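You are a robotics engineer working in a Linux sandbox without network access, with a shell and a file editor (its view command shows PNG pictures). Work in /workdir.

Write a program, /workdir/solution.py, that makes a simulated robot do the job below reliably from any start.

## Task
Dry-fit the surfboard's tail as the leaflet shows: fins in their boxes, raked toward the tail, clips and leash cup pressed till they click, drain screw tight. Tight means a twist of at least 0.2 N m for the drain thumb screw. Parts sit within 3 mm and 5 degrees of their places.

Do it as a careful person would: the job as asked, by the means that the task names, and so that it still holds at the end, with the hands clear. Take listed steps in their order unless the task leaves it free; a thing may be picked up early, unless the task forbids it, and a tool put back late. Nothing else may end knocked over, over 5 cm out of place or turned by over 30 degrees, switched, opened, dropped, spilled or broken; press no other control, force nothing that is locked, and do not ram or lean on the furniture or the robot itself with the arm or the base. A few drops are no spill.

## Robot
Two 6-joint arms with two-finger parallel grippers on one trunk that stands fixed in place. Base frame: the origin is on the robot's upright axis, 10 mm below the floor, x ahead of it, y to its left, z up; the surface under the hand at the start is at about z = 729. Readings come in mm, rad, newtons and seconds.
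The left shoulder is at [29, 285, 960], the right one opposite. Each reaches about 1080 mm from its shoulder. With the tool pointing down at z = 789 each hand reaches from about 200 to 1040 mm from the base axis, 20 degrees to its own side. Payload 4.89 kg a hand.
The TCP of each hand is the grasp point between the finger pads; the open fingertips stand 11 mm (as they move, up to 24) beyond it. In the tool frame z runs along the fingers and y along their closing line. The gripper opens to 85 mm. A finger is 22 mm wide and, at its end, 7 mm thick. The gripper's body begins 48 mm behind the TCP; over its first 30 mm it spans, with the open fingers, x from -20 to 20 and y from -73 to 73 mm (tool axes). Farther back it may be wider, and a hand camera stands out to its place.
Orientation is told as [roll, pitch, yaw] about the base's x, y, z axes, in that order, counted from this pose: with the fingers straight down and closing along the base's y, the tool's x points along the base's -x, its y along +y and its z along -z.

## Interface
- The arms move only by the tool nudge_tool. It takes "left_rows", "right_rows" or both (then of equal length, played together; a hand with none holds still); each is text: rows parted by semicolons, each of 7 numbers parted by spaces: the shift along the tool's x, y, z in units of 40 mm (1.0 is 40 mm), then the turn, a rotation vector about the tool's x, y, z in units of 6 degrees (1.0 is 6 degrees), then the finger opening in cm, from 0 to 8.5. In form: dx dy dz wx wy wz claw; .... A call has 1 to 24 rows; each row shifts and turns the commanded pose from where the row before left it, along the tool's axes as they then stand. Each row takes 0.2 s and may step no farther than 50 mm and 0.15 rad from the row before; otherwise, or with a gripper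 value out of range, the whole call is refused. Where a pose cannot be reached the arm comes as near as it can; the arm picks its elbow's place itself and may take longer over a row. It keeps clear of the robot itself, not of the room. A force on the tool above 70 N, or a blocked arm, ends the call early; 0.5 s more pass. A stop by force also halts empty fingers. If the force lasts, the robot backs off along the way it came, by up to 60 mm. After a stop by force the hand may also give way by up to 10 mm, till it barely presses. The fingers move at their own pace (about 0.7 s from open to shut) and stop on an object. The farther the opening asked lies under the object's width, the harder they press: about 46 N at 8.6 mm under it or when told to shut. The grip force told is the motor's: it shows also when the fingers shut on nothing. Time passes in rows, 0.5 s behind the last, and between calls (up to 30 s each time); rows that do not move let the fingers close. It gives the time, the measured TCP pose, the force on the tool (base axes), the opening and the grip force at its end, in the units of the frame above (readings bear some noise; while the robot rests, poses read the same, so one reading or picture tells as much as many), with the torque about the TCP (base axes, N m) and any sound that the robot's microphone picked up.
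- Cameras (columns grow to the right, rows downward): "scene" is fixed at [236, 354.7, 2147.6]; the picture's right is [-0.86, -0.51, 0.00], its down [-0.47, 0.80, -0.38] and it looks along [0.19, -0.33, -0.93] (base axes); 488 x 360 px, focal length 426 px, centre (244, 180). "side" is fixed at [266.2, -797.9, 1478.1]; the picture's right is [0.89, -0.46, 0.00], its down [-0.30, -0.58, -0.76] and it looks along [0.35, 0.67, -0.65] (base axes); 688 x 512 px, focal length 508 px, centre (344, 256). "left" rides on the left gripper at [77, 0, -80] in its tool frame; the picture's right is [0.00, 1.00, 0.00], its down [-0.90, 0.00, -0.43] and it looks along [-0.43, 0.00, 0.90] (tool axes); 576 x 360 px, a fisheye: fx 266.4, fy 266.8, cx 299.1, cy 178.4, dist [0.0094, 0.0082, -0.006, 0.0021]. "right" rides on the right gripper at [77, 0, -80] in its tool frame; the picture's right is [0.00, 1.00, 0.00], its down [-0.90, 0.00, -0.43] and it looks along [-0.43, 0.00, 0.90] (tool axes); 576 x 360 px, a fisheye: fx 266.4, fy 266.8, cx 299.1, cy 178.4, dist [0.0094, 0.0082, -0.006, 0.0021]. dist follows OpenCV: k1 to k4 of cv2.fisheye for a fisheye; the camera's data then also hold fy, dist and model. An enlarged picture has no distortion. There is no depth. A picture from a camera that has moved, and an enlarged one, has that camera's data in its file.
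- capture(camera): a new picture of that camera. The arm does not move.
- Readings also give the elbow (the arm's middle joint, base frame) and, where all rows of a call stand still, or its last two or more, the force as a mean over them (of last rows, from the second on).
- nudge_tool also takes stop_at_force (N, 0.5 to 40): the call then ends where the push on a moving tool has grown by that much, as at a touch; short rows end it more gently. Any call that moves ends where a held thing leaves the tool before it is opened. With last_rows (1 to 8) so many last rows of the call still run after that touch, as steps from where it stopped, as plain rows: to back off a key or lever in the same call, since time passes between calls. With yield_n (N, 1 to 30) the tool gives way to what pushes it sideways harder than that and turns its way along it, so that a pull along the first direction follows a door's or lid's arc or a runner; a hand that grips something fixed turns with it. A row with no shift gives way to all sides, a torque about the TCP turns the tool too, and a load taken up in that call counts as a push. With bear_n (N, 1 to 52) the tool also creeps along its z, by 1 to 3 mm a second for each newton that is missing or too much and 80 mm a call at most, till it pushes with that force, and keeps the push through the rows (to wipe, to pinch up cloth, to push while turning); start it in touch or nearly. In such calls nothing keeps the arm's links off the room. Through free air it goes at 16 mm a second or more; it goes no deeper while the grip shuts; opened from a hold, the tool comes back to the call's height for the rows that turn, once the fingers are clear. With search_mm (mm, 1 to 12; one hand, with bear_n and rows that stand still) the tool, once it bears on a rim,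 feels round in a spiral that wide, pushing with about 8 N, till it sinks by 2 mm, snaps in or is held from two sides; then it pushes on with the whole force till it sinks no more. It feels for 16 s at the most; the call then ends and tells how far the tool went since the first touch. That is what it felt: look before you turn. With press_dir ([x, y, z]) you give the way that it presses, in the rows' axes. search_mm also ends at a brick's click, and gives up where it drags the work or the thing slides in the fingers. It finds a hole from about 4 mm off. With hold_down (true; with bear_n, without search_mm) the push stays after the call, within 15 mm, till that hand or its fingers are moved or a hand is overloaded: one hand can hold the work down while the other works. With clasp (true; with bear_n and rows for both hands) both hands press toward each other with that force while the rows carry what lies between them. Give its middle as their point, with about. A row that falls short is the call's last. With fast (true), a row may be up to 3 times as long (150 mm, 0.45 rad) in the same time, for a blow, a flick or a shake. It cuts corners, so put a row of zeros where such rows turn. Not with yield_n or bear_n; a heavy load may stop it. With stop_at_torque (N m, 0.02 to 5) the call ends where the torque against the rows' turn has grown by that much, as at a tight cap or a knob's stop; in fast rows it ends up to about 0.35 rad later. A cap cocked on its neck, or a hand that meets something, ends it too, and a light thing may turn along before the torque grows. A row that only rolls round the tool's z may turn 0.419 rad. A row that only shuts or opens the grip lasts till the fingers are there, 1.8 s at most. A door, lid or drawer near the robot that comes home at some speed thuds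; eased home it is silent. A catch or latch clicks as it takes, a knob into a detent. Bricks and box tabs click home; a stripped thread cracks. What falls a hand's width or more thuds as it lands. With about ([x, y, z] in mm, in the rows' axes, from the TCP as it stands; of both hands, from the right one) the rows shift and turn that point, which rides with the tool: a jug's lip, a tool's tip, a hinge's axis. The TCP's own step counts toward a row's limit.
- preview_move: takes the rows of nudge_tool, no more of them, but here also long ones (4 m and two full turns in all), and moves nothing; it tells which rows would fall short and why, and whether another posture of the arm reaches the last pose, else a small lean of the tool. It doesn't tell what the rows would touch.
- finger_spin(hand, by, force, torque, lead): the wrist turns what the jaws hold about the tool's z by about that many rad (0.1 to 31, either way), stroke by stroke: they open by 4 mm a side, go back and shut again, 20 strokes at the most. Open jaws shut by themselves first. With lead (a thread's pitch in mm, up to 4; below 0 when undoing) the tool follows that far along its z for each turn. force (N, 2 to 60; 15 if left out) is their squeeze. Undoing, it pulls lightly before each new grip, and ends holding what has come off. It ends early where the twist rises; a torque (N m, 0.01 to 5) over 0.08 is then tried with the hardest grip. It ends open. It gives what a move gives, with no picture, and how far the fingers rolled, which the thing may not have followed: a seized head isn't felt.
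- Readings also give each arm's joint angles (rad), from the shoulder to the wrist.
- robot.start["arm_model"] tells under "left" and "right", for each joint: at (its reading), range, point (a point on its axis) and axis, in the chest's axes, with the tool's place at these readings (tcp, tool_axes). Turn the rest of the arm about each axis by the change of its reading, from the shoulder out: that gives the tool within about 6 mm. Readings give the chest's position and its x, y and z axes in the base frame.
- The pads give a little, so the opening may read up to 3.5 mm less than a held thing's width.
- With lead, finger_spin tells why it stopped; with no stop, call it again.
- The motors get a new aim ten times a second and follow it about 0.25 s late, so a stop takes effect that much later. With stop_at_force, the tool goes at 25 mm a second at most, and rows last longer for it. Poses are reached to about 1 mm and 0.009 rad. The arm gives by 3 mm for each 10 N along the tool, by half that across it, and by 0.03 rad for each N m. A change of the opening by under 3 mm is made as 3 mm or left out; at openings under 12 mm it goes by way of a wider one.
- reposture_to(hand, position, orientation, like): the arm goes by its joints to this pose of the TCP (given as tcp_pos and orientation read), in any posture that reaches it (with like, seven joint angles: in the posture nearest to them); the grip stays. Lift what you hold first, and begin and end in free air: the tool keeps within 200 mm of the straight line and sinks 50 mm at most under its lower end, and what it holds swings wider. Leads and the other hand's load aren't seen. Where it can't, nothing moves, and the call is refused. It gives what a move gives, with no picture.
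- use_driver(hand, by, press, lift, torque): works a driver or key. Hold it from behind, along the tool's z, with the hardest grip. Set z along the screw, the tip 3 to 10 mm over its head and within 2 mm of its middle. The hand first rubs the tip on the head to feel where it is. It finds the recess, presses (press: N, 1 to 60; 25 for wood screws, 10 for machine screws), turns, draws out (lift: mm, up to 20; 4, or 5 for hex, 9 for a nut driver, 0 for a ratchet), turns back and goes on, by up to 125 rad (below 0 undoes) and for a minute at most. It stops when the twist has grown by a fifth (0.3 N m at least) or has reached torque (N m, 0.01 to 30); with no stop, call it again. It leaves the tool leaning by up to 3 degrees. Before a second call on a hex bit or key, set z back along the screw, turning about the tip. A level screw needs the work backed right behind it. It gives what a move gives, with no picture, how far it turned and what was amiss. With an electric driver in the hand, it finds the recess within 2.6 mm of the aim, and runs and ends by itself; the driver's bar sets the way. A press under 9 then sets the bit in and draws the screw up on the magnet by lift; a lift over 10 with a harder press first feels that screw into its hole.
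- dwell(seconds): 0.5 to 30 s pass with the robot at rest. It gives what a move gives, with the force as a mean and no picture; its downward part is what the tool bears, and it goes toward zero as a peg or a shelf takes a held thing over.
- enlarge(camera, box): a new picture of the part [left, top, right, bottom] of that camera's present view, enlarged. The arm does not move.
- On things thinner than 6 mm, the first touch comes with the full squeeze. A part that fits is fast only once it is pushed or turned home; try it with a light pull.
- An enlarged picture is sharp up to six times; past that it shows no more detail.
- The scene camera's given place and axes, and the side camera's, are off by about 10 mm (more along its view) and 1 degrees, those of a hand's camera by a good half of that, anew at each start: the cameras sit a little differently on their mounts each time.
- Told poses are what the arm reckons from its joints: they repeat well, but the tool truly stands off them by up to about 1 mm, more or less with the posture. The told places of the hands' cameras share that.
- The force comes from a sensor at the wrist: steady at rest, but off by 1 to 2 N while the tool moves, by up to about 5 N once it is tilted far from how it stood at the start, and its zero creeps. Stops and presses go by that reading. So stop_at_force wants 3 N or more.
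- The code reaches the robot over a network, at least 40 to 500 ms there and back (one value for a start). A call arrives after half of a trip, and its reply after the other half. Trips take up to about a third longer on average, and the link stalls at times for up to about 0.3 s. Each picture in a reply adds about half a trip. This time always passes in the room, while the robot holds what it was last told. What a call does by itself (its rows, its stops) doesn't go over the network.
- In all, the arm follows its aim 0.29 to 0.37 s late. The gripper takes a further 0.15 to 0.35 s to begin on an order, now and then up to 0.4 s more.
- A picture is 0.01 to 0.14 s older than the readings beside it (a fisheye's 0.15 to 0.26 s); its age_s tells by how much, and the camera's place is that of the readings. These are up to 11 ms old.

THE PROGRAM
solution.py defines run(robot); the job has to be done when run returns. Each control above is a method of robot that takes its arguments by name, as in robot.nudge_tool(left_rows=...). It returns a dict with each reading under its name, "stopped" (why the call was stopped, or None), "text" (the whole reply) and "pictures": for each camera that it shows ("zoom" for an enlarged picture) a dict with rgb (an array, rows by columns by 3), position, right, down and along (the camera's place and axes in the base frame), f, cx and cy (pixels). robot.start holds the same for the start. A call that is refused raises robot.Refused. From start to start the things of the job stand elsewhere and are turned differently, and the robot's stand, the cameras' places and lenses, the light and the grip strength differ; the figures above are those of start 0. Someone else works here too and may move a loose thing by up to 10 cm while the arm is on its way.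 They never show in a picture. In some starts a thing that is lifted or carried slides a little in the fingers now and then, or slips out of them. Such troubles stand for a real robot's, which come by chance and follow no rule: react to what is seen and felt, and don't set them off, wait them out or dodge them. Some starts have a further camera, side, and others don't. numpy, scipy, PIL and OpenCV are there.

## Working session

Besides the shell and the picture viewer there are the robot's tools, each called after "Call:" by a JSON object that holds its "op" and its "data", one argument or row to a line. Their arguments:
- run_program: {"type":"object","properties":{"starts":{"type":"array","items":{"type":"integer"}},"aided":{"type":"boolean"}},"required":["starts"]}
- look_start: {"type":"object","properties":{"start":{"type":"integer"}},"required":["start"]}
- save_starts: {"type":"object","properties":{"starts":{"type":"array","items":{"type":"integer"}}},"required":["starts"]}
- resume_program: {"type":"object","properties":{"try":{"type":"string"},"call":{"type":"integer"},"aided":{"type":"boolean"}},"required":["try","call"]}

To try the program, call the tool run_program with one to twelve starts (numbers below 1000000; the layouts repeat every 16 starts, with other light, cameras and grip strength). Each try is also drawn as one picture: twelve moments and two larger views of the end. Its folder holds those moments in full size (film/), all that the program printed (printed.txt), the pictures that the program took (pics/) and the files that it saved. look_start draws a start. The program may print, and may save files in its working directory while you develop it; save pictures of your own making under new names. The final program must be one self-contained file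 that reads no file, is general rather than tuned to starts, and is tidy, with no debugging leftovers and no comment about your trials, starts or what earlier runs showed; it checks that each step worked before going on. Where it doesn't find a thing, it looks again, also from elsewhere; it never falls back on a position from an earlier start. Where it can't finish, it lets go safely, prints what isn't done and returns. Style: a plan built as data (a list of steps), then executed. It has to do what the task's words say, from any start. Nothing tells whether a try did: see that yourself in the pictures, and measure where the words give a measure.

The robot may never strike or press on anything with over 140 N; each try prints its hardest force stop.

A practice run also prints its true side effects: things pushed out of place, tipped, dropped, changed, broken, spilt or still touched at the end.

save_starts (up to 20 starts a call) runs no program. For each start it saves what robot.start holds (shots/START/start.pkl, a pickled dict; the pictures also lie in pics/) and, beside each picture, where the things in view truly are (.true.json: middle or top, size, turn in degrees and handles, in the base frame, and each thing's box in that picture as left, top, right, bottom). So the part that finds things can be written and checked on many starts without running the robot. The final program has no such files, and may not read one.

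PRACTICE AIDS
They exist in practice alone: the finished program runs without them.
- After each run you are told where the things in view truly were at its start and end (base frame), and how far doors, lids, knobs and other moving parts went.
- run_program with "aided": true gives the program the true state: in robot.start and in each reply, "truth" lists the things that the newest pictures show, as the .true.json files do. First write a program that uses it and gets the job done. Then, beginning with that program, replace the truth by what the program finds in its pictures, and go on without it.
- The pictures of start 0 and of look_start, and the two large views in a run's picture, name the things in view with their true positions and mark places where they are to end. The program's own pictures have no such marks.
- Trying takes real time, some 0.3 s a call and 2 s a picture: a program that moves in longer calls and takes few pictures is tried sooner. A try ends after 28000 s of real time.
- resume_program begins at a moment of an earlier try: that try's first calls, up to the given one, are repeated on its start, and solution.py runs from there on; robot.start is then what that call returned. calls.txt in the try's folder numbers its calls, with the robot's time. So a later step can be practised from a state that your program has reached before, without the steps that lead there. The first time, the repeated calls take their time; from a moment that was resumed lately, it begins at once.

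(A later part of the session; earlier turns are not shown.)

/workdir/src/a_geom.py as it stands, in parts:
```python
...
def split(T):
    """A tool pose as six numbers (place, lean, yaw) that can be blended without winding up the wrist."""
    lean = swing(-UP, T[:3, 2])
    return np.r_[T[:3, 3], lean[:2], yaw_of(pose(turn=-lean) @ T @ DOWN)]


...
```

View /workdir/runs/063_start146/film.png

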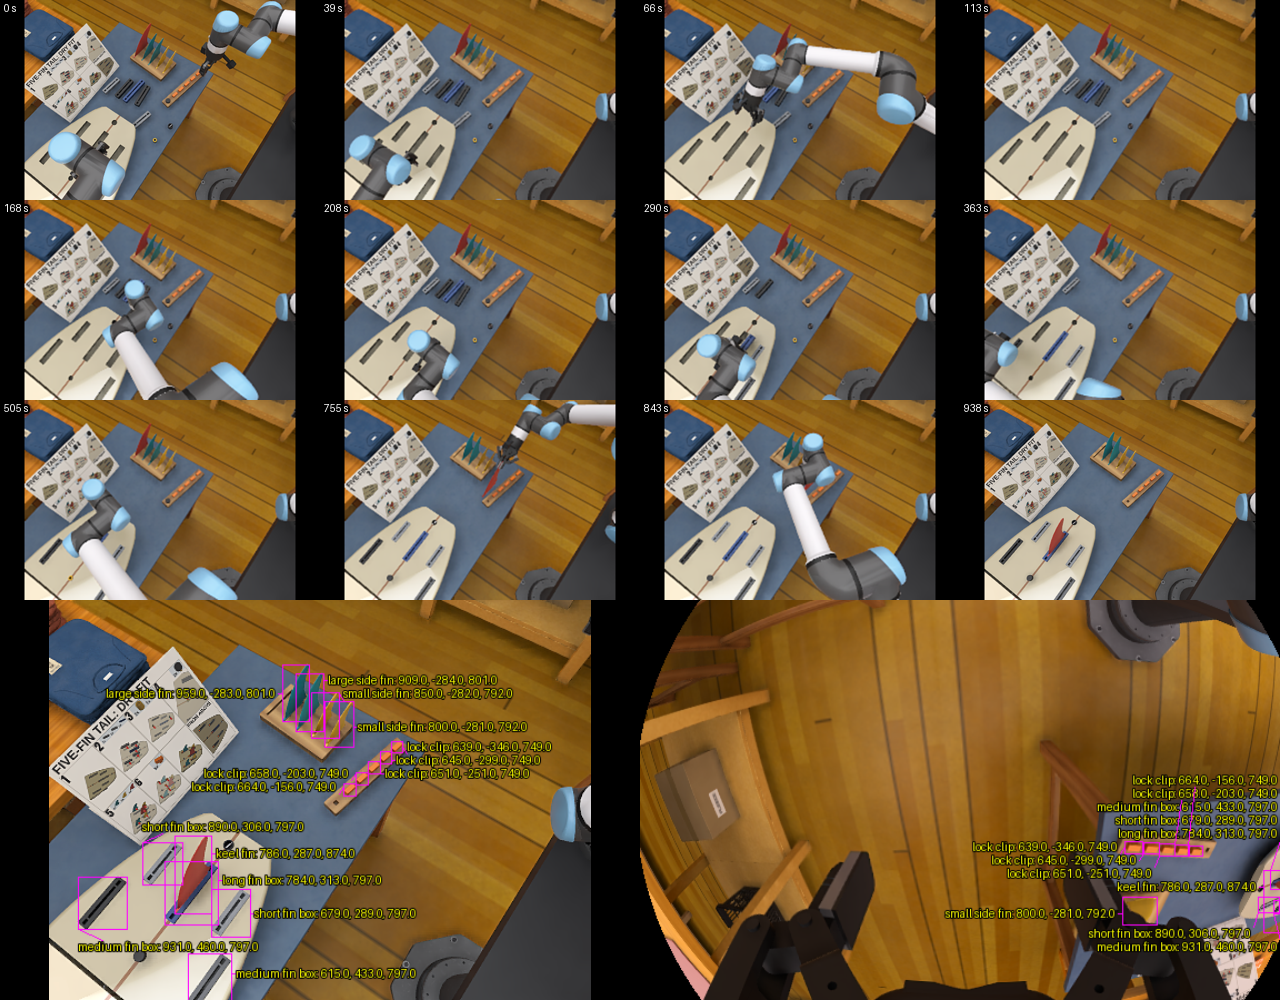

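View /workdir/runs/063_start152/film.png

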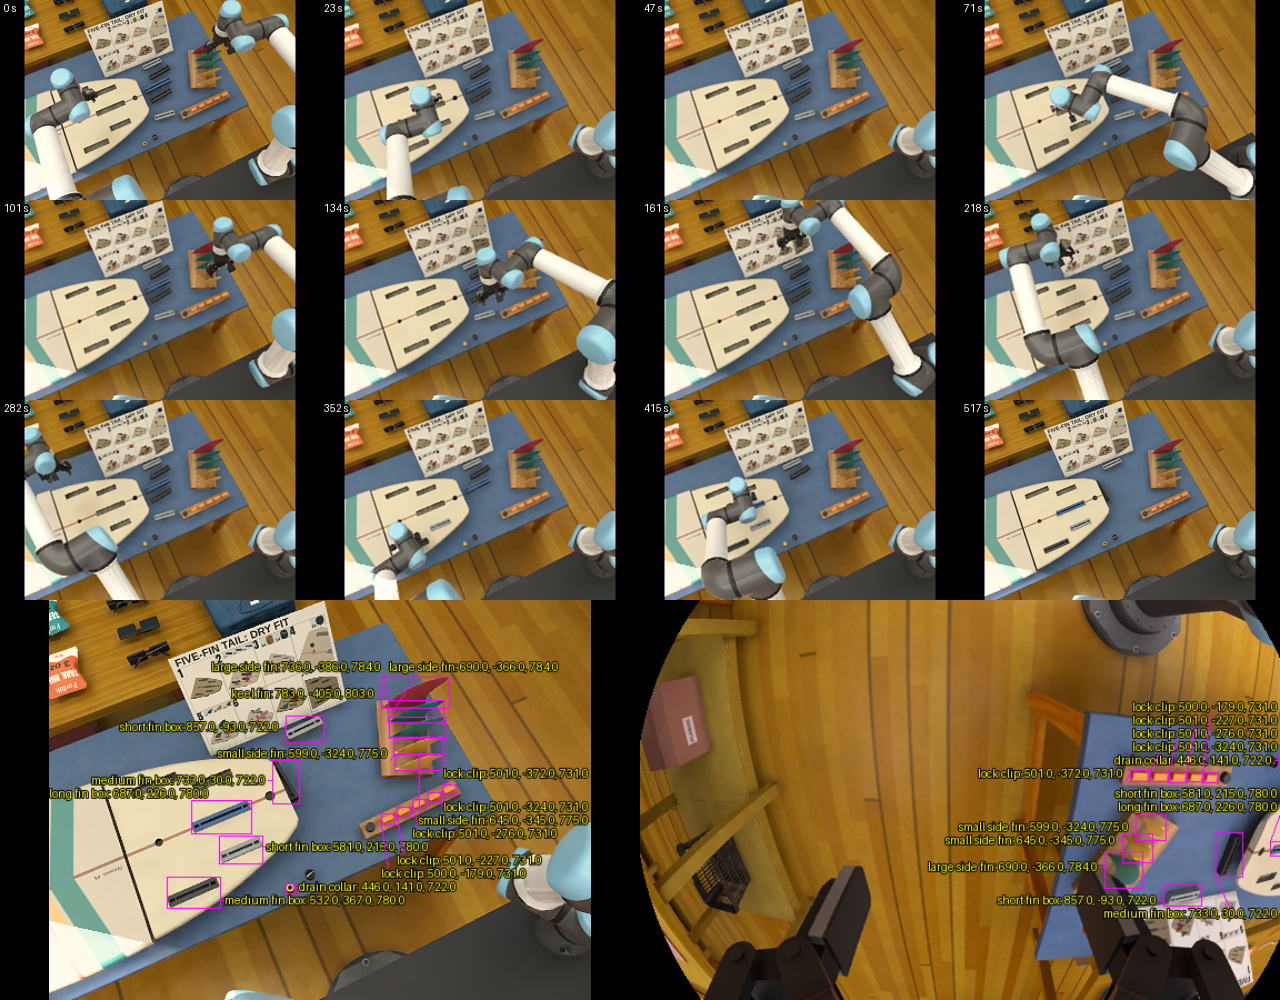

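```bash
cd /workdir && cat src/e_bench.py; cat graft.py | cut -c1-160; cat pp.py | cut -c1-160
```

```text
# --------------------------------------------------------------- the bench

WELL_SEEN = 0.7
BACK = 390.0                    # farther than this behind the board's stringer there may be other furniture
MIDWAY = (700, -150)            # where both hands reach well
COMPASS = circle(2, count=24)[:, :3]        # level directions
LOOKOUTS = lattice((-760, -150, 0), (160, 210, 0), 230)     # in the board's frame


@dataclass(eq=False)
class Part:
    kind: Kind
    pose: np.ndarray                # where it was last seen or let go
    score: float = 1.0              # how well it was seen; 0 when it has gone missing
    place: str = None               # where on the board it has been fitted
    fallen: bool = False            # whether it may lie on any of its faces
    searches: int = 0               # how often the whole table has been searched for it in vain

    @property
    def middle(self):
        return apply(self.pose, self.kind.middle)

    @property
    def points(self):
        return apply(self.pose, self.kind.points)

    def distance(self, points):
        return distances(apply(inv(self.pose), points), np.array([(self.kind.low, self.kind.high)]))[0]

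    def write_off(self):
        self.score, self.place, self.fallen = 0, None, True


class Bench:
    """What is known of the things on the table."""

    def __init__(self, board, scale):
        self.board, self.scale = board, scale
        self.table = board[2, 3] - BOARD_HEIGHT * scale
        self.back = pose(turn=(np.pi / 2, 0, 0)) @ shift(y=BACK) @ inv(board)       # to z: how far before that limit
        self.kit = make_kit(scale)
        self.parts = [Part(self.kit[name], board, 0) for name in STOCK if name not in TABS for _ in range(STOCK[name])]
        self.racked = {y: Part(self.kit[name], None) for y, name in RACK_SLOTS.items()}
        x, y, z = lattice((-190, -250, -30), (400, 250, 0), 10).T
        hull = np.c_[x, y * np.interp(x, *BOARD_OUTLINE.T) / 250, z][(z == 0) | (abs(y) == 250) | (x == -190)]
        self.furniture = {"board": apply(board, hull * scale)}
        self.hull = None                        # the outline of what is known of the table
        self.spots = np.zeros((0, 3))           # places on it where something could be set down

    def cloud(self, *without):
        """Points on everything that the arms have to keep clear of."""
        return np.vstack([*self.furniture.values(),
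                          *(part.points for part in self.parts if part.score and part not in without)])

    def screen(self):
        """Points on the tall things, which may hide others."""
        fins = [part for part in self.parts if part.kind.blade is not None and part.score]
        return np.vstack([self.furniture["board"], *(fin.points[::2] for fin in fins)])

    def lookouts(self, focus):
        """Points on the table from which to look around, from focus outward."""
        points = [focus, *apply(self.board, LOOKOUTS * self.scale)]
        return [np.r_[point[:2], self.table] for point in sorted(points, key=lambda p: np.linalg.norm(p - focus))]

    def search_views(self, focus):
        """Lookouts with slants: from the side, an upright fin shows its face and the board hides less."""
        slants = (np.zeros(2), 0.6 * self.board[:2, 0], -0.6 * self.board[:2, 1])
        views = itertools.product(self.lookouts(focus), slants)
        return sorted(views, key=lambda view: np.linalg.norm((view[0] - focus)[:2]) * (1 + 2 * view[1].any()))

    def floor(self, point):
        """The height of the board's top where the point lies over the board, else that of the table."""
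        x, y, z = apply(inv(self.board), point) / self.scale
        return self.board[2, 3] if abs(y) < np.interp(x, *BOARD_OUTLINE.T, left=0) and z > -30 else self.table

    def overhangs(self, points, margin=6.0):
        """Whether the board hangs over any of the points, or nearly."""
        x, y, z = (apply(inv(self.board), points) / self.scale).T
        return ((abs(y) - margin < np.interp(x + margin, *BOARD_OUTLINE.T, left=-margin)) & (z < -30)).any()

    def loose(self, name=None):
        return [part for part in self.parts if not part.place and name in (None, part.kind.name)]

    def at_hand(self, name):
        """The loose parts of that kind to take next: any that has fallen comes before the others."""
        parts = [part for part in self.loose(name) if part.score]
        if not parts:
            raise Setback(f"no loose {name} was found")
        return [part for part in parts if part.fallen] or parts

    def missing(self):
        """The kinds of which some part that should stand as it came has not been seen well."""
        known = [part.kind.name for part in self.parts if part.score > WELL_SEEN or part.fallen]
        return [name for name, count in STOCK.items() if known.count(name) < count]

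    def take_stock(self, shot, centre):
        """Note the things around centre that stand as they came, on the table or in the rail."""
        sightings = [part for part in self.loose() if part.kind.blade is None and not part.fallen]
        self.parts = [part for part in self.parts if part not in sightings]
        for part in sightings:
            in_view = part.kind.name in HOSTS and shot.shows(part.points[::7]).all()
            if in_view and part.kind.measure([shot], part.pose, shift(*part.middle), LEVEL)[1] < 0.3:
                part.score = 0
        for kind in [self.kit[name] for name in self.missing() if name not in TABS]:
            foot = centre + RAIL_FEET.get(kind.name, 0) * self.scale * UP
            found = kind.spot(shot, foot, 230, STOCK[kind.name] + 2)
            sightings += [Part(kind, T, share) for T, share in found if share > 0.45]
        # The screw has nothing but its outline to go by, so the cup could pass for it.
        for part in sorted(sightings, key=lambda part: part.score * (-0.75 if part.kind.name == "screw" else -1)):
            rivals = [other for other in self.parts if other.kind.blade is None and other.score and part.score]
            if (sum(other.kind is part.kind for other in self.parts) < STOCK[part.kind.name]
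                    and all(other.distance(np.vstack([part.points, part.middle])) > -2 for other in rivals)):
                self.parts.append(part)
        self.fill_rack()

    def guesses(self, shot, centre, kind):
        """Where around centre a part of that kind may lie, any way up; the best first."""
        if kind.blade is not None:
            found = kind.spot_fins(shot)
        else:
            found = [(T, share) for level, face in itertools.product((self.table, self.board[2, 3]), kind.looks)
                     for T, share in kind.spot(shot, np.r_[centre[:2], level], 200, STOCK[kind.name] + 3, face)
                     if self.floor(apply(T, kind.middle)) == level]
        return sorted(filter(self.is_new, (Part(kind, *fit) for fit in found)), key=lambda guess: -guess.score)

    def likenesses(self, guess, place):
        """Poses, each with how deep it is sunk, that could pass for the guess from above."""
        kind, (mouth, _) = guess.kind, self.seat(guess.kind, place)
        foot, turns = np.r_[guess.middle[:2], self.floor(guess.middle)], np.arange(12 * kind.body.round) * np.pi / 6
        others = [(upright(foot, turn) @ kind.resting(face), -1) for face in kind.looks for turn in turns]
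        if np.linalg.norm((foot - mouth[:3, 3])[:2]) < 15:
            others += [(mouth @ upright(-depth * UP, turn), depth)
                       for depth in kind.depth * np.array([0.4, 0.7, 1]) for turn in (0, *turns / 2)]
        return others

    def is_new(self, sighting):
        """Whether a sighting is no known part, and neither floats nor is sunk, other than upright in the board."""
        kind, points = sighting.kind, sighting.points
        floor, known = self.floor(sighting.middle), [part for part in self.parts if part.score]
        height, seated = points[:, 2].min() - floor, floor > self.table and tilt_of(sighting.pose) < 0.3
        deepest = 4 if kind.high[0] < 25 and not seated else 7 if kind.name in RAIL_FEET else 60
        if self.inland(sighting.middle) < -150 or height < -deepest or points[:, 2].max() < floor + 2:
            return False
        if height > 4 and kind.blade is None:
            props = [cloud for name, cloud in self.furniture.items() if name != "leaflet"]
            if sighting.distance(np.vstack(props + [part.points for part in known])) > 8:
                return False
        return all(part.distance([sighting.middle]) > 15 * (part.kind is kind and kind.name in TABS) for part in known)

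    def note_found(self, part, T, place):
        """Note where a lost part is; it may have dropped into its seat at place, or back into the rack."""
        kind, (rack,) = part.kind, self.loose("rack")
        if kind.name in UNKEYED:        # with its y axis level, so are the closing lines of some of its grasps
            T = T @ pose(turn=np.arctan2(T[2, 1], T[2, 0]) * UP)
        part.pose, part.score, part.fallen = T, 1.0, True

        def stands_in(mouth):
            foot = inv(mouth) @ T
            turn = wrap(yaw_of(foot), np.pi if kind.blade is None else 2 * np.pi) * (kind.name not in UNKEYED)
            return np.hypot(*foot[:2, 3]) < 5 and foot[2, 3] < -4 and tilt_of(foot) < 0.25 and abs(turn) < 0.08

        mouth, _ = self.seat(kind, place)
        if stands_in(mouth):
            part.pose, part.place = mouth @ shift(z=-kind.depth), place
        for y, name in RACK_SLOTS.items():
            slot = rack.pose @ shift(0, y * self.scale, rack.kind.high[2])
            if name == kind.name and y not in self.racked and stands_in(slot):
                self.racked[y], part.fallen = part, False

    def note_rail(self):
        """The rail is where the screw and the clips stand."""
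        tops = [apply(part.pose, lattice((-27, -27, 0), (27, 27, 0), 6) + part.kind.body.low[2] * UP)
                for part in self.loose() if part.kind.name in RAIL_FEET and part.score and not part.fallen]
        known = self.furniture.get("rail", np.zeros((1, 3)))
        if tops and max(np.linalg.norm(known - top.mean(0), axis=1).min() for top in tops) > 10:
            self.furniture["rail"] = np.vstack(tops)

    def note_table(self):
        """The table reaches at least as far as the things on it, and the leaflet is propped up behind the boxes."""
        boxes = np.vstack([part.points for part in self.parts if part.kind.name in HOSTS])
        back = apply(inv(self.board), boxes)[:, 1].min() - 25
        x, _, z = lattice((-465, 0, 0), (20, 0, 280), 18).T
        self.hull = cv2.convexHull(self.cloud()[:, :2].astype(np.float32))
        floor = shift(z=self.table - self.board[2, 3]) @ self.board
        self.furniture["leaflet"] = apply(floor, np.c_[x, back - 0.58 * z, z])
        self.spots = np.array([spot for spot in apply(floor, lattice((-560, back, 0), (-100, 260, 0), 22))
                               if self.inland(spot) > 35])

    def inland(self, point):
        """How far a point is at least from the table's edges."""
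        return cv2.pointPolygonTest(self.hull, point[:2], True)

    def fitted(self, names, place):
        return next((part for part in self.parts if part.place == place and part.kind.name in names), None)

    def fill_rack(self):
        """Put the fins that have not been taken yet where the rack now stands."""
        rack, = self.loose("rack")
        for y, fin in self.racked.items() if rack.score else ():
            fin.pose = rack.pose @ shift(0, y * self.scale, rack.kind.high[2] - fin.kind.depth)
            if fin not in self.parts:
                self.parts.append(fin)

    def note_leans(self, shot):
        """See how far each fin leans in its slot."""
        leans = np.linspace(-0.2, 0.2, 21)
        for fin in self.racked.values():
            shares = np.array([fin.kind.colour_share(shot, fin.pose @ pose(turn=(lean, 0, 0))) for lean in leans])
            fin.pose = fin.pose @ pose(turn=(leans[shares > shares.max() - 0.02].mean(), 0, 0))
            note('RACK', '%.2f' % shares.max(), leans[shares > shares.max() - 0.02])  #DBG

    def unrack(self, fin):
        self.racked = {y: other for y, other in self.racked.items() if other is not fin}

    def room(self, arm, T, opening, cloud, load=None):
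        """The room to spare around an arm with its tool at T, and around its load (kind, grasp)."""
        blocks = hand_blocks(opening)
        blocks[0:8:2, 0, 1] = blocks[1:8:2, 1, 1] = 0       # nothing else may stand between the fingers either
        bottom = lowest(T, opening)
        near = cloud[cloud[:, 2] > bottom - 30]
        near = near[abs(near - T[:3, 3]).max(1) < 220]
        wrist = arm.wrist_points(T)
        links = np.vstack([wrist, np.linspace(wrist[2], arm.base, 12)[1:6]])
        high = cloud[cloud[:, 2] > links[:, 2].min() - 110]
        room = [*(distances(apply(inv(T), near), blocks) - HAND_MARGINS), bottom - self.table,
                lowest(self.back @ T, opening), links[:, 2].min() - self.table - 80,
                np.linalg.norm(high[:, None] - links, axis=2).min(initial=1e3) - 80]
        if load:
            kind, held = load[0], T @ inv(load[1])
            bottom = apply(held, kind.points)[:, 2].min()
            near = cloud[cloud[:, 2] > bottom - 30]
            room += [*distances(apply(inv(held), near), np.array([(kind.low, kind.high)])), bottom - self.table - 22]
        return min(room)

    def resting_places(self, part, grasp, over):
        """Tool poses, like over but shifted and turned, that set a held part on the table; the most open first."""
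        kind, things, places = part.kind, cKDTree(self.cloud(part)[:, :2]), []
        for yaw in np.arange(16) * np.pi / 8:
            T = pose(turn=yaw * UP) @ over
            outline = apply(T @ inv(grasp), kind.points[::len(kind.points) // 40])
            clear = things.query((self.spots[:, None] + outline)[..., :2], distance_upper_bound=60)[0].min(1)
            costs = 600 / np.clip(clear - 6, 1, 54) + np.linalg.norm(self.spots[:, :2] - MIDWAY, axis=1) / 50
            places += [(cost + awkwardness(T), shift(*spot) @ T)
                       for cost, spot in zip(costs[clear > 10], self.spots[clear > 10])]
        return [T for _, T in sorted(places, key=lambda place: place[0])[:1500]]

    def lanes(self, start, target):
        """Pairs of tool poses that lead from behind the tail, beside the keel, to a target over the board."""
        (behind, _, _), (x, y, _) = apply(inv(self.board), [start[:3, 3], target[:3, 3]])
        height = max(min(start[2, 3], target[2, 3]), self.table + 85) - self.board[2, 3]
        if behind < -200 < x:
            for turn in (0, np.pi / 2, -np.pi / 2):
                stops = apply(self.board, [(-230, np.copysign(65, y), height), (x, np.copysign(65, y), height)])
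                yield [upright(stop, turn) @ shift(*-target[:3, 3]) @ target for stop in stops]

    def exposure(self, way):
        """A measure of how long, how high and how near to the table's edges a way runs."""
        places = np.array([T[:3, 3] for T in way])
        risks = (places[:, 2] - TIP - self.table) * (1 + (apply(inv(self.board), places)[:, 1] / 150) ** 2)
        return np.linalg.norm(np.diff(places, axis=0), axis=1) @ risks[1:]

    def ways_out(self, part):
        """The level shifts that are open to a part; first those that bring it farthest from things and table edges."""
        points, cloud = part.points[::3], self.cloud(part)
        around = cloud[(cloud[:, 2] > points[:, 2].min() + 2.5) & (abs(cloud - part.middle).max(1) < 300)]
        outline, overhang = cKDTree(points[:, :2]), 0.4 * np.clip(around[:, 2] - points[:, 2].max(), 0, 150)
        tightest, ways = outline.query(around[:, :2])[0].min(initial=3) - 1, []
        for direction in COMPASS:
            for length in range(10, 90, 10):
                gaps = outline.query((around - length * direction)[:, :2])[0]
                if gaps.min(initial=3) < tightest:
                    break
                inland = self.inland(part.middle + length * direction)
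                ways.append(((gaps - overhang).min(initial=25) + min(inland, 60) - length / 20, length * direction))
        return [way for _, way in sorted(ways, key=lambda way: -way[0])]

    def seat(self, kind, place):
        """The pose of the opening that takes a part, and the edges by which it is seen."""
        x, y, size = np.multiply({**POCKETS, **HOLES}[place], self.scale)
        mouth = self.board @ shift(x, y)
        host = self.fitted(HOSTS, place)
        if kind.name in HOSTS:
            pocket = rectangle(size + 0.85, 30 * self.scale + 0.85, 1, corner=3.5)
            return mouth, pocket if place in POCKETS else circle(size + 0.55, 1)
        ahead = size / 2 - SOCKET * self.scale if kind.name == "clip" else 0.0
        edges = moved(shift(-ahead, 0, -host.kind.high[2]), host.kind.marks)
        mouth = mouth @ shift(ahead, 0, host.pose[2, 3] + host.kind.high[2] - mouth[2, 3])
        return mouth, edges[abs(edges[:, 0]) < 9] if kind.name == "clip" else edges

# graft a checkpoint of another try onto this moment
_restore = restore
def restore(robot):
    J, label = _restore(robot); B = J.bench
    for a in J.arms:
        a.reply = robot.start; a.aim = a.pose; a.opening = min(85, a.width); a.part = None
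    CALL[0], upto, lost = GRAFT
    for i, (_, name, place, _) in list(enumerate(PLAN))[label:upto + (lost is not None)]:
        parts = sorted(B.at_hand(name), key=lambda p: np.linalg.norm(p.middle - J.fitter.base))
        p = parts[-1] if name in TABS else parts[0]; B.unrack(p)
        if i < upto: p.pose, p.place = B.seat(p.kind, place)[0] @ shift(z=-p.kind.depth), place
        else: p.write_off(); p.pose = upright((*lost, B.table), 0)
    return J, upto
exec(open('/workdir/show.py').read().split("if __name__")[0])
ims=[]
for a in sys.argv[1:]:
    if '_' in a:
        fs=sorted(glob.glob(f'/workdir/runs/{a}/pics/*_zoom.png'),key=lambda f:int(f.split('/')[-1].split('_')[0]))
        calls=[int(l.split()[0]) for l in open(f'/workdir/runs/{a}/calls.txt') if 'enlarge' in l]
    else:
        lo,hi=map(int,a.split('-'))
        for c,f in zip(calls,fs):
            if lo<=c<=hi:
                im=cv2.resize(loadpic(f)['rgb'],(160,160),interpolation=cv2.INTER_AREA); cv2.putText(im,str(c),(3,14),0,.5,(255,0,255)); ims.append(im)
grid(ims,8,'/workdir/v/m.png')
```

```bash
cd /workdir && cat src/f_grasps.py; grep -n "def slack" -A48 src/d_arm.py; cat harness.py | cut -c1-170
```

```text
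# ------------------------------------------------------------------ grasps
# A grasp is the tool's pose in the frame of the part that it holds.

BITE = 10.0                     # how far the fingertips reach down a part's sides
PITCHES = (0, 0.17, -0.17, 0.35, -0.35, 0.52, -0.52)


def hold_at(x, z, pitch, turn=0.0, roll=0.0):
    """A grasp with the fingertips at x, z; without turn the camera is on the part's +x side."""
    return pose(turn=turn * UP) @ tool((x, 0, z), np.pi, pitch, roll) @ shift(z=-TIP)


def turns_of(kind):
    return np.arange(0, 2 * np.pi, np.pi / 4 if kind.name in UNKEYED else np.pi)


def between_pads(kind, grasp):
    """Where the part begins and ends along the closing line."""
    x, y, z = apply(inv(grasp), kind.points).T
    y = y[(abs(x) < 13) & (z < TIP + 1)]
    return (y.min(), y.max()) if len(y) else (0.0, 0.0)


def opening_for(kind, grasp):
    return min(85, np.ptp(between_pads(kind, grasp)) + (8 if kind.blade is None else 20))


def reach_in(kind, grasp):
    """How far a held part can go into its seat before the fingers would land."""
    return min(kind.depth, lowest(grasp, opening_for(kind, grasp) - 8) - 2)


def fitting_holds(kind):
    """The grasps with which a part can be put into its seat, the best first."""
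    if kind.blade is not None:
        x, z = 0.62 * kind.blade[0, 0] + 0.38 * kind.blade[-1, 0], 0.835 * kind.depth + 0.165 * kind.high[2]
        return [hold_at(x, z, pitch) for pitch in (-0.22, -0.35, -0.52)]
    return [hold_at(0, kind.high[2] - BITE + 8 * abs(np.sin(pitch)), pitch, turn)
            for pitch in PITCHES for turn in turns_of(kind)]


def tip_holds(kind):
    """Grasps near a fin's tip, which leave its root free for the other hand."""
    x, _, z = kind.blade[kind.blade[:, 2].argmax()] + (34, 0, -38)
    return [hold_at(x, z + higher, pitch) for pitch in (1.05, 0.87, 0.7, 0.52) for higher in (0, 6, 12)]


def pressing_holds(kind):
    """Tool poses whose lowest edge of the fingertips lies on the middle of the part's top."""
    return [hold_at(0, kind.high[2], pitch, turn) @ shift(x=11 * np.sign(pitch))
            for pitch in PITCHES for turn in turns_of(kind)]


def face_holds(kind):
    """Grasps by a fin's faces, all around its blade."""
    for edge, slant, way in itertools.product(kind.rim()[4::7], (0, 0.5, -0.5), (0, np.pi)):
        x, _, z = edge[:3] - 16 * edge[6:9]
        yield hold_at(x, z, slant - np.arctan2(edge[6], edge[8])) @ pose(turn=way * UP)


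def fin_holds(kind):
    """Grasps on a fallen fin, by its faces or across the toe of its tab, each with a figure for how poorly it holds."""
    yield from ((grasp, 0) for grasp in face_holds(kind))
    toe = shift(kind.body.high[0] - 8.5, 0, kind.depth / 2)
    for face, pitch, way in itertools.product(kind.faces[1:], (0, 0.15, -0.2, -0.4, -0.6), (0, np.pi)):
        yield toe @ pose(turn=face) @ hold_at(0, 0, pitch) @ pose((11, 0, 0), way * UP), 10 + 10 * abs(pitch)


def body_holds(part):
    """Grasps from above on a part as it lies, each with a figure for how poorly it holds."""
    body = part.kind.body
    spins = np.arange(-1, 3) * np.pi / 8 if body.round else (0,)
    for spin, face, turn in itertools.product(spins, part.kind.faces, np.arange(4) * np.pi / 2):
        frame = pose((body.low + body.high) / 2, spin * UP) @ pose(turn=face) @ pose(turn=turn * UP)
        length, width, height = abs(frame[:3, :3].T) @ (body.high - body.low)
        if tilt_of(part.pose @ frame) > 0.8 or width > 75:
            continue
        reach, places = min(height / 2, 12), int(max(0, length / 2 - 10) / 15)
        depths = 1 + (abs(frame[2, 2]) > 0.9) if body.round else 3      # a round part squirts from a shallow hold
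        for place, pitch, roll, shallow in itertools.product(
                range(-places, places + 1), (0, 0.4, -0.4, 0.78, -0.78, 1.05, -1.05), (0, 0.15, -0.15, 0.3, -0.3),
                range(depths)):
            grasp = frame @ hold_at(15 * place, height / 2 - reach, pitch, roll=roll)
            yield grasp @ shift(z=reach * (0.3 - 0.4 * shallow)), abs(place) + 2 * shallow ** 2 * (1 + 10 * abs(roll))


def lifting_holds(part):
    """The grasps of either sort around which the hand fits; first those that right the part most, and are handiest."""
    kind, holds = part.kind, []
    for grasp, flaw in body_holds(part) if kind.blade is None else fin_holds(kind):
        grasp = grasp @ shift(y=np.mean(between_pads(kind, grasp)))
        palm = hand_blocks(np.ptp(between_pads(kind, grasp)))[4:]
        if (part.pose @ grasp)[2, 2] < -0.4 and distances(apply(inv(grasp), kind.points), palm).min() > 1:
            holds.append((stance(kind, grasp)[0], awkwardness(part.pose @ grasp) + flaw, grasp))
    return [grasp for *_, grasp in sorted(holds, key=lambda hold: hold[:2])]


def clears_floor(part, grasp):
    """Whether the hand comes from above and stays over the part's lowest point."""
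    T = part.pose @ grasp
    return T[2, 2] < -0.4 and lowest(T, opening_for(part.kind, grasp)) > part.points[:, 2].min()


def righting_holds(part, rank):
    """Those of the lifting holds that lead to a face of better rank."""
    return [grasp for grasp in lifting_holds(part) if stance(part.kind, grasp)[0] < rank and clears_floor(part, grasp)]


def stance(kind, grasp):
    """The rank of the best face on which a part that is held so can be set down, and the tool's pose for that."""
    square = pose(turn=kind.body.round * np.arctan2(grasp[0, 1], grasp[1, 1]) * UP) @ grasp
    for rank, face in enumerate(kind.faces):
        T = kind.resting(face) @ square
        steep = 0.45 if rank or kind.name in HOSTS else 0.93 if kind.body.round else 0.8    # a narrow foot tips easily
        if T[2, 2] < -steep and abs(T[2, 1]) < 0.5 and lowest(T, opening_for(kind, grasp)) > 0:
            return rank, T
    T = kind.resting(swing(grasp[:3, 2], -UP)) @ grasp
    return len(FACES), shift(z=max(0, -lowest(T, opening_for(kind, grasp)))) @ T


def awkwardness(T):
    """How far a tool pose is from hanging straight down with the camera toward the robot."""
    _, _, _, *lean, yaw = split(T)
    return 8 * np.hypot(*lean) + 30 * abs(T[2, 1]) + 2 * max(0, -T[2, 0]) + (yaw + 0.6) ** 2 / 5
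104:    def slack(self, T):
105-        """How far the arm is from being fully stretched, folded or twisted with the tool at T."""
106-        outer, _, inner = wrist = self.wrist_points(T) - self.base
107-        stretch, twist = np.linalg.norm(inner), split(T)[5] - np.arctan2(inner[1], inner[0])
108-        across = np.hypot(wrist[:, 0], wrist[:, 1] + 2 * self.base[1]).min()        # from the other shoulder
109-        return min(self.span - stretch, stretch - 200, np.hypot(*outer[:2]) - 270, across - 290,
110-                   300 * (2.85 - abs(twist)))
111-
112-    def drawn_in(self, T):
113-        """The pose T, brought toward the arm's base, or away from it, as far as is needed to reach it."""
114-        for step in (2, -2):
115-            inward = shift(*unit((self.base - T[:3, 3]) * (1, 1, 0)) * step)
116-            while self.slack(T) < 3 and self.slack(inward @ T) > self.slack(T) + 0.5:
117-                T = inward @ T
118-        return T
119-
120-    def leant(self, frame, grasp, most):
121-        """A part's frame, leant about its x axis by no more than is needed to reach the grasp in it."""
122-        for lean in sorted(np.arange(-most, most + 0.005, 0.01), key=abs):
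123-            T = frame @ pose(turn=(lean, 0, 0))
124-            if self.slack(shift(z=15) @ T @ grasp) > 7:
125-                return T
126-        return frame
127-
128-    def call(self, control, **arguments):
129-        self.reply = getattr(self.robot, control)(**arguments)
130-        self.clicked |= any(sound in str(self.reply.get("heard")) for sound in ("snap", "click"))
131-        return self.reply
132-
133-    def play(self, poses, **options):
134-        """Run the tool through the poses.  Returns why it stopped early, or None."""
135-        for first in range(0, len(poses), 24):
136-            if first and not options and self.pushed:
137-                return "it has met something"
138-            rows, aim = [], self.aim
139-            for T in poses[first:first + 24]:
140-                step, aim = inv(aim) @ T, T
141-                numbers = np.r_[step[:3, 3] / 40, np.degrees(turn_of(step)) / 6, self.opening / 10]
142-                rows.append(" ".join(f"{v:.6f}" for v in numbers))
143-            reply = self.call("nudge_tool", **{f"{self.hand}_rows": "; ".join(rows)}, **options)
144-            trouble = reply["stopped"] or next((key for key in reply if "out of reach" in key), None)
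145-            distance, angle = gap(self.pose, aim)
146-            self.aim = self.pose if trouble or distance > 1.5 or angle > 0.016 else aim
147-            if trouble:
148-                return trouble
149-        return None
150-
151-    def move(self, *targets, step=40.0, rest=0):
152-        """Move through free air; anything that stops the arm is a setback."""


# ======== development harness (not part of the final program)
import pickle, time, traceback, base64, zlib
np.set_printoptions(precision=2, suppress=True, linewidth=200)
LOG = open('log.txt', 'w'); REC = []; CALL = [0]
def note(*a):
    print(CALL[0], *a, file=LOG, flush=True)
def six(T): return '[%s | %s]' % (' '.join('%.2f' % v for v in T[:3, 3]), ' '.join('%.0f' % v for v in 1000 * turn_of(T)))
KNOWN = ('t', 'stopped', 'text', 'pictures', 'chest position', 'chest axes', 'truth')
class Spy:
    def __init__(self, robot): self._r = robot; self.start = robot.start; self.Refused = robot.Refused
    def __getattr__(self, name):
        def call(**k):
            r = getattr(self._r, name)(**k); CALL[0] += 1
            if name in ('enlarge', 'capture'):
                for p in r['pictures'].values(): p['call'] = CALL[0]
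                return r
            h = k.get('hand') or ('left' if 'left_rows' in k or name == 'dwell' else 'right')
            extra = {a: b for a, b in r.items() if a not in KNOWN and not a.startswith(('left_', 'right_', 'stopped')) and 'joints allow' not in a and a != 'stops so far'
            opts = ' '.join('%s=%s' % (a[:4], b) for a, b in k.items() if not a.endswith(('rows', 'dir', 'hand')))
            if h + '_tcp_pos' in r:
                note('   .', name[:5], h[0], 't=%.0f' % r['t'], opts or '', np.array(r[h + '_tcp_pos']), 'F', np.array(r[h + '_contact_force']), 'w', r[h + '_width'], (r[
            else: note('   .', name, r['text'][:300])
            return r
        return call
_init = Shot.__init__
def _shot(self, picture, *a, **k):
    _init(self, picture, *a, **k); self.call = picture.get('call', 0)
Shot.__init__ = _shot
_refine = refine
def refine(views, guess, spread, reaches=(3.0, 1.5, 0.8)):
    T, q = _refine(views, guess, spread, reaches)
    who = [f.name for f in traceback.extract_stack()[-9:-1] if f.name != 'measure']
    multi = any(w in who for w in ('spot', 'sight_board', 'slid', 'triangulate', 'take_stock', 'best_fit', 'look_in_hand'))
    for shot, edges in views:
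        if 'slid' in who or 'triangulate' in who:
            if q <= max([r['q'] for r in REC if r['call'] == shot.call and r['who'] == who and r['reaches'] == reaches], default=-1): continue
        REC.append(dict(call=shot.call, eye=shot.eye, vis=shot.shows(apply(guess, edges[:, :3])), edges=edges.astype(np.float32), guess=guess, spread=spread, reaches=reac
    if not multi: note('  fit', who[-1], '%.2f' % q, six(inv(guess) @ T))
    return T, q
_measure = Kind.measure
def measure(self, shots, T, *a, **k):
    n = len(REC); out = _measure(self, shots, T, *a, **k)
    for r in REC[n:]: r.update(kind=self.name, part0=T, part=out[0])
    return out
Kind.measure = measure
def _trace(name):
    f = getattr(Job, name)
    def g(self, *a, **k):
        note('>', name, *[x.hand if isinstance(x, Arm) else '%s %s' % (x.kind.name, six(x.pose)) if isinstance(x, Part) else six(x) if isinstance(x, np.ndarray) and x.sha
        return f(self, *a, **k)
    g.__name__ = name; setattr(Job, name, g)
for _n in ('pick', 'draw_fin', 'hand_over', 'set_down', 'seek', 'survey', 'insert', 'drag'): _trace(_n)
def dump():
    pickle.dump(REC, open('rec.pkl', 'wb'))

import sys, types, copy
def _module(): sys.modules[Shot.__module__] = types.SimpleNamespace(**globals())
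Shot.__getstate__ = lambda self: {k: v for k, v in self.__dict__.items() if k != 'image'}
Spy.__reduce__ = lambda self: (list, ())
CK = {}
def checkpoint(J, label=''):
    _module(); CK[CALL[0]] = zlib.compress(pickle.dumps((J, label))); note('CHECKPOINT', label)
    pickle.dump(CK, open('ck.pkl', 'wb'))
def restore(robot):
    _module(); J, label = pickle.loads(zlib.decompress(base64.b85decode(RESUME)))
    J.robot = robot; J.misses = getattr(J, 'misses', []); J.loosened = getattr(J, 'loosened', None)
    if not hasattr(J.bench, 'hull'): J.bench.hull = cv2.convexHull(np.vstack([J.bench.spots + d for d in 35 * circle(2)[:, :3]] + [J.bench.furniture['board'], J.bench.loo
    J.bench.back = Bench(J.bench.board, 1).back
    kit = make_kit(J.bench.scale); J.bench.kit = kit
    for p in J.bench.parts + list(J.bench.racked.values()): p.kind = kit[p.kind.name]
    for a in J.arms: a.robot = robot
    return J, label
RESUME = None
SNAPS = []
def snap(robot, point, radius=150, cam=None):
    """a picture from a fixed camera, for the developer"""
    robot = getattr(robot, '_r', robot); CALL[0] += 1
    if not SNAPS:
        try: p = robot.capture(camera=cam or 'side')['pictures']
        except Exception: p = robot.capture(camera='scene')['pictures']
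        SNAPS.append(next(iter(p.items()))); CALL[0] += 1
    cam, p = SNAPS[0]; sh = Shot(p, np.eye(4)); c = sh.pixels(np.array(point, float)); r = int(max(20, radius * sh.focal[0] / np.linalg.norm(sh.eye[:3, 3] - point)))
    l, t = (int(v) for v in np.clip(c - r, 0, sh.size - 2 * r))
    im = cv2.resize(robot.enlarge(camera=cam, box=[l, t, l + 2 * r, t + 2 * r])['pictures']['zoom']['rgb'], (380, 380), interpolation=cv2.INTER_AREA)
    cv2.putText(im, str(CALL[0]), (3, 14), 0, .5, (255, 0, 255)); SNAPS.append(im)
    ims = SNAPS[1:] + [0 * im] * (-len(SNAPS[1:]) % 4 if len(SNAPS) > 5 else 0)
    cv2.imwrite('snaps.png', np.vstack([np.hstack(ims[i:i + 4]) for i in range(0, len(ims), 4)])[..., ::-1])
def snap_after(*names, radius=150):
    def wrap_(name):
        f = getattr(Job, name)
        def g(self, *a, **k):
            arm = next((x for x in a if isinstance(x, Arm)), self.fitter)
            try: return f(self, *a, **k)
            finally: snap(self.robot, arm.pads[:3, 3], radius)
        g.__name__ = name; setattr(Job, name, g)
    for n in names: wrap_(n)
```

```bash
cd /workdir && python3 pp.py 063_start152 180-194 063_start146 300-306 345-356; ls -d runs/*_start{2,18,130,8,136,104,40,24,34,114}* 2>/dev/null | while read d; do [ -f $d/ck.pkl ] && echo $d; done; tail -16 runs/063_start152/calls.txt | cut -c1-100
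```

```text
runs/026_start2
runs/026_start8
runs/027_start2
runs/030_start2
runs/033_start2
runs/033_start8
runs/040_start2
runs/042_start2
runs/043_start18
runs/043_start22
runs/043_start26
runs/045_start8
179 438.8 s nudge_tool
180 440.3 s nudge_tool
181 445.9 s nudge_tool
182 447.2 s nudge_tool
183 453.5 s nudge_tool
184 454.5 s nudge_tool
185 454.6 s enlarge
186 467.9 s nudge_tool
187 469.0 s nudge_tool
188 475.4 s nudge_tool
189 476.7 s nudge_tool
190 476.8 s enlarge
191 480.1 s nudge_tool
192 480.1 s enlarge
193 515.6 s nudge_tool
194 516.5 s nudge_tool
```

```bash
cd /workdir && ls runs/063_start152/pics | grep png | tail -4; ls runs/063_start146/pics | grep png | tail -3; cat t_plan.py | head -20 | cut -c1-200; python3 - <<'E'
import cv2,glob,numpy as np
def last(r,n):
    fs=sorted(glob.glob(f'/workdir/runs/{r}/pics/*_zoom.png'),key=lambda f:int(f.split('/')[-1].split('_')[0]))
    return [cv2.resize(cv2.imread(f),(400,400),interpolation=cv2.INTER_AREA) for f in fs[-n:]]
cv2.imwrite('/workdir/v/m.png',np.hstack(last('063_start152',2)+last('063_start146',1)))
E
```

```text
210_zoom.png
223_zoom.png
229_zoom.png
231_zoom.png
452_zoom.png
454_zoom.png
455_zoom.png
exec(open('/workdir/show.py').read())
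import time
note=lambda *a:None; six=lambda T:''
class Dry(Job):
    def travel(self,arm,T,alone=True): arm.aim=T
    def find(self,kind,place=None): return [self.p]
    def gauge(self): pass
    def pick(self,part,arm,grasp,opening):
        arm.part,arm.grasp=part,grasp; v=split(part.pose@grasp); self.o.append('pick%s(l%.2f r%.2f y%.1f)'%(arm.hand[0],np.hypot(*v[3:5]),(part.pose@grasp)[2,1],v[5]))
    def hand_over(self,giver,T,grasp):
        t=self.other(giver); t.part,t.grasp,giver.part=giver.part,grasp,None
        a,b=split(T@giver.grasp),split(T@grasp); self.o.append('pass(l%.2f y%.1f/l%.2f y%.1f)'%(np.hypot(*a[3:5]),a[5],np.hypot(*b[3:5]),b[5]))
    def let_go(self,arm):
        p=arm.part; p.pose=shift(z=-25)@arm.aim@inv(arm.grasp); arm.part=None; self.o.append('down(%d %.0f %.0f)'%(stance(p.kind,arm.grasp)[0],*p.middle[:2]))
Arm.feel=lambda *a,**k:0; Arm.move=lambda *a,**k:0
def dry(J,p,place):
    J.__class__=Dry; J.p=p; J.o=[]; J.misses=[]; t0=time.time(); keep=p.pose
    try: J.fetch(p.kind,place)
    except Setback as e: J.o.append('!!'+str(e))
    for a in J.arms: a.part=None
```

View /workdir/v/m.png

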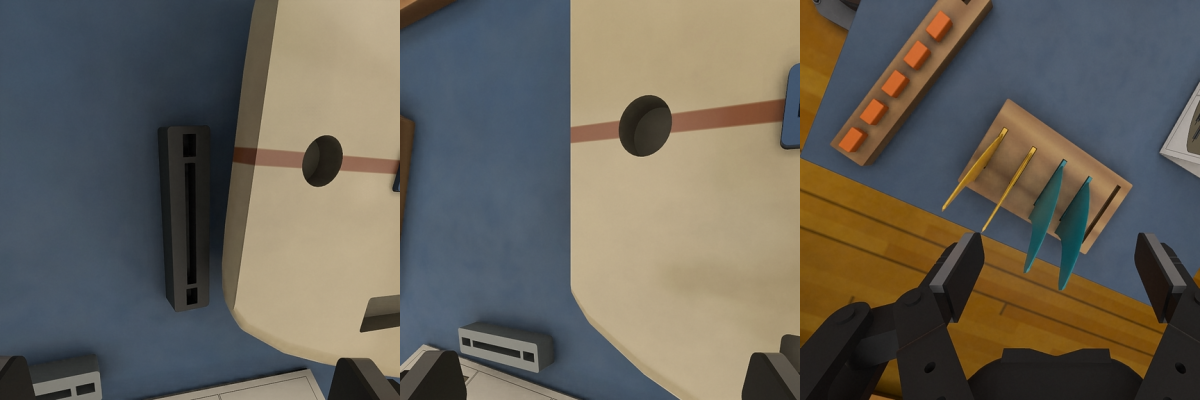

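```bash
cd /workdir && grep -n "def " show.py; sed -n 20,30p t_plan.py | cut -c1-220; sed -n 1,62p src/d_arm.py
```

```text
3:def scale_of(run): return float([l for l in open(f'/workdir/runs/{run}/log.txt') if 'STOCK' in l][0].split()[2])
4:def zooms(run):
11:def shot_of(run,r,Z=None):
13:def picture(run,c,size=400,last=1):
25:    def find_class(self,m,n):
27:def ckpts(run): return pickle.load(open(f'/workdir/runs/{run}/ck.pkl','rb'))
28:def job_at(run,call=None):
    for a in J.arms: a.part=None
    p.pose=keep
    return '%.0fs '%(time.time()-t0)+' '.join(J.o)
if __name__=='__main__' and 't_plan' in sys.argv[0]:
  run=sys.argv[1]; J=renew(job_at(run)); b=J.bench; b.note_table(); print(len(b.spots)); done=set(); rng=np.random.default_rng(0)
  for _,name,place,fin in PLAN[2:]:
    p=b.loose(name)[0]; k=p.kind
    if name not in done:
        done.add(name); b.racked={y:f for y,f in b.racked.items() if f is not p}
        for i,face in enumerate([*k.faces,*PROPPED.get(name,())]*1) if name in sys.argv[2:] else ():
            t=cKDTree(b.cloud(p)[:,:2]); spot=b.spots[t.query(b.spots[:,:2])[0].argmax()]

# -------------------------------------------------------------------- arms

TIP = 24.0                      # how far the nearly shut fingertips stand beyond the TCP
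HAND_MARGINS = np.array([0.7] * 4 + [2.0] * 6 + [5.0] * 2)      # room that each of the hand's blocks needs


def tip_at(opening):
    """How far the fingertips stand beyond the TCP; they swing on links."""
    return TIP - 56.9 + np.sqrt(57.15 ** 2 - (min(opening, 85) / 2 - 5.5) ** 2)


def hand_blocks(opening):
    """The gripper as blocks (low corner, high corner) in the tool's frame; the two pads come first."""
    half, tip = min(opening, 85) / 2, tip_at(opening)
    finger = [((-11, half, tip - 37), (11, half + 7, tip)),
              ((-8, half, tip - 39), (8, half + 13.5, tip - 6)),
              ((-19, half / 2, tip - 54), (19, half + 33, tip - 37)),
              ((-20, 6, tip - 69), (20, min(half + 44, 73), tip - 54))]
    other = [((a[0], -b[1], a[2]), (b[0], -a[1], b[2])) for a, b in finger]
    body = [((-20, -67, -78), (20, 67, -45)), ((-42, -42, -140), (42, 42, -72)),
            ((-60, -25, -135), (60, 25, -98)), ((52, -26, -120), (104, 26, -70))]
    return np.array([block for pair in zip(finger, other) for block in pair] + body, float)


@functools.lru_cache
def hand_points(opening):
    return np.vstack([lattice(low, high, 12) for low, high in hand_blocks(opening)])


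def lowest(T, opening):
    """The height of the gripper's lowest corner."""
    return (hand_blocks(opening) * T[2, :3]).min(1).sum(1).min() + T[2, 3]


def hand_at(T, opening):
    """The gripper's blocks as they stand in a camera's view; the last three hold its own camera."""
    return [(T, low - 1.5, high + 1.5) for low, high in hand_blocks(opening)]


class Arm:
    """One arm: its reach, its readings and its moves."""

    def __init__(self, robot, hand):
        self.robot, self.hand = robot, hand
        self.reply = robot.start
        self.aim = self.pose
        self.opening = min(self.width, 85.0)
        self.part = self.grasp = None           # what it holds, and the tool's pose in that part's frame
        self.doubts = 0                         # setbacks since it took hold of that part
        self.clicked = False
        self.mount = np.eye(4)
        self.first_shot = self.develop(robot.start["pictures"][hand])
        self.camera = inv(self.pose) @ self.first_shot.told
        model = robot.start["arm_model"][hand]
        point, axis = np.array(model["point"]), np.array(model["axis"])
        self.base = point[0] + robot.start["chest position"]
        self.span = sum(np.linalg.norm(np.cross(point[j] - point[i], axis[1])) for i, j in ((1, 3), (3, 4)))
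        self.offset = (point[5] - point[0]) @ axis[1]
        self.wrist = abs((point[6] - point[5]) @ axis[5])
        self.length = abs((model["tcp"] - point[5]) @ axis[6])
```

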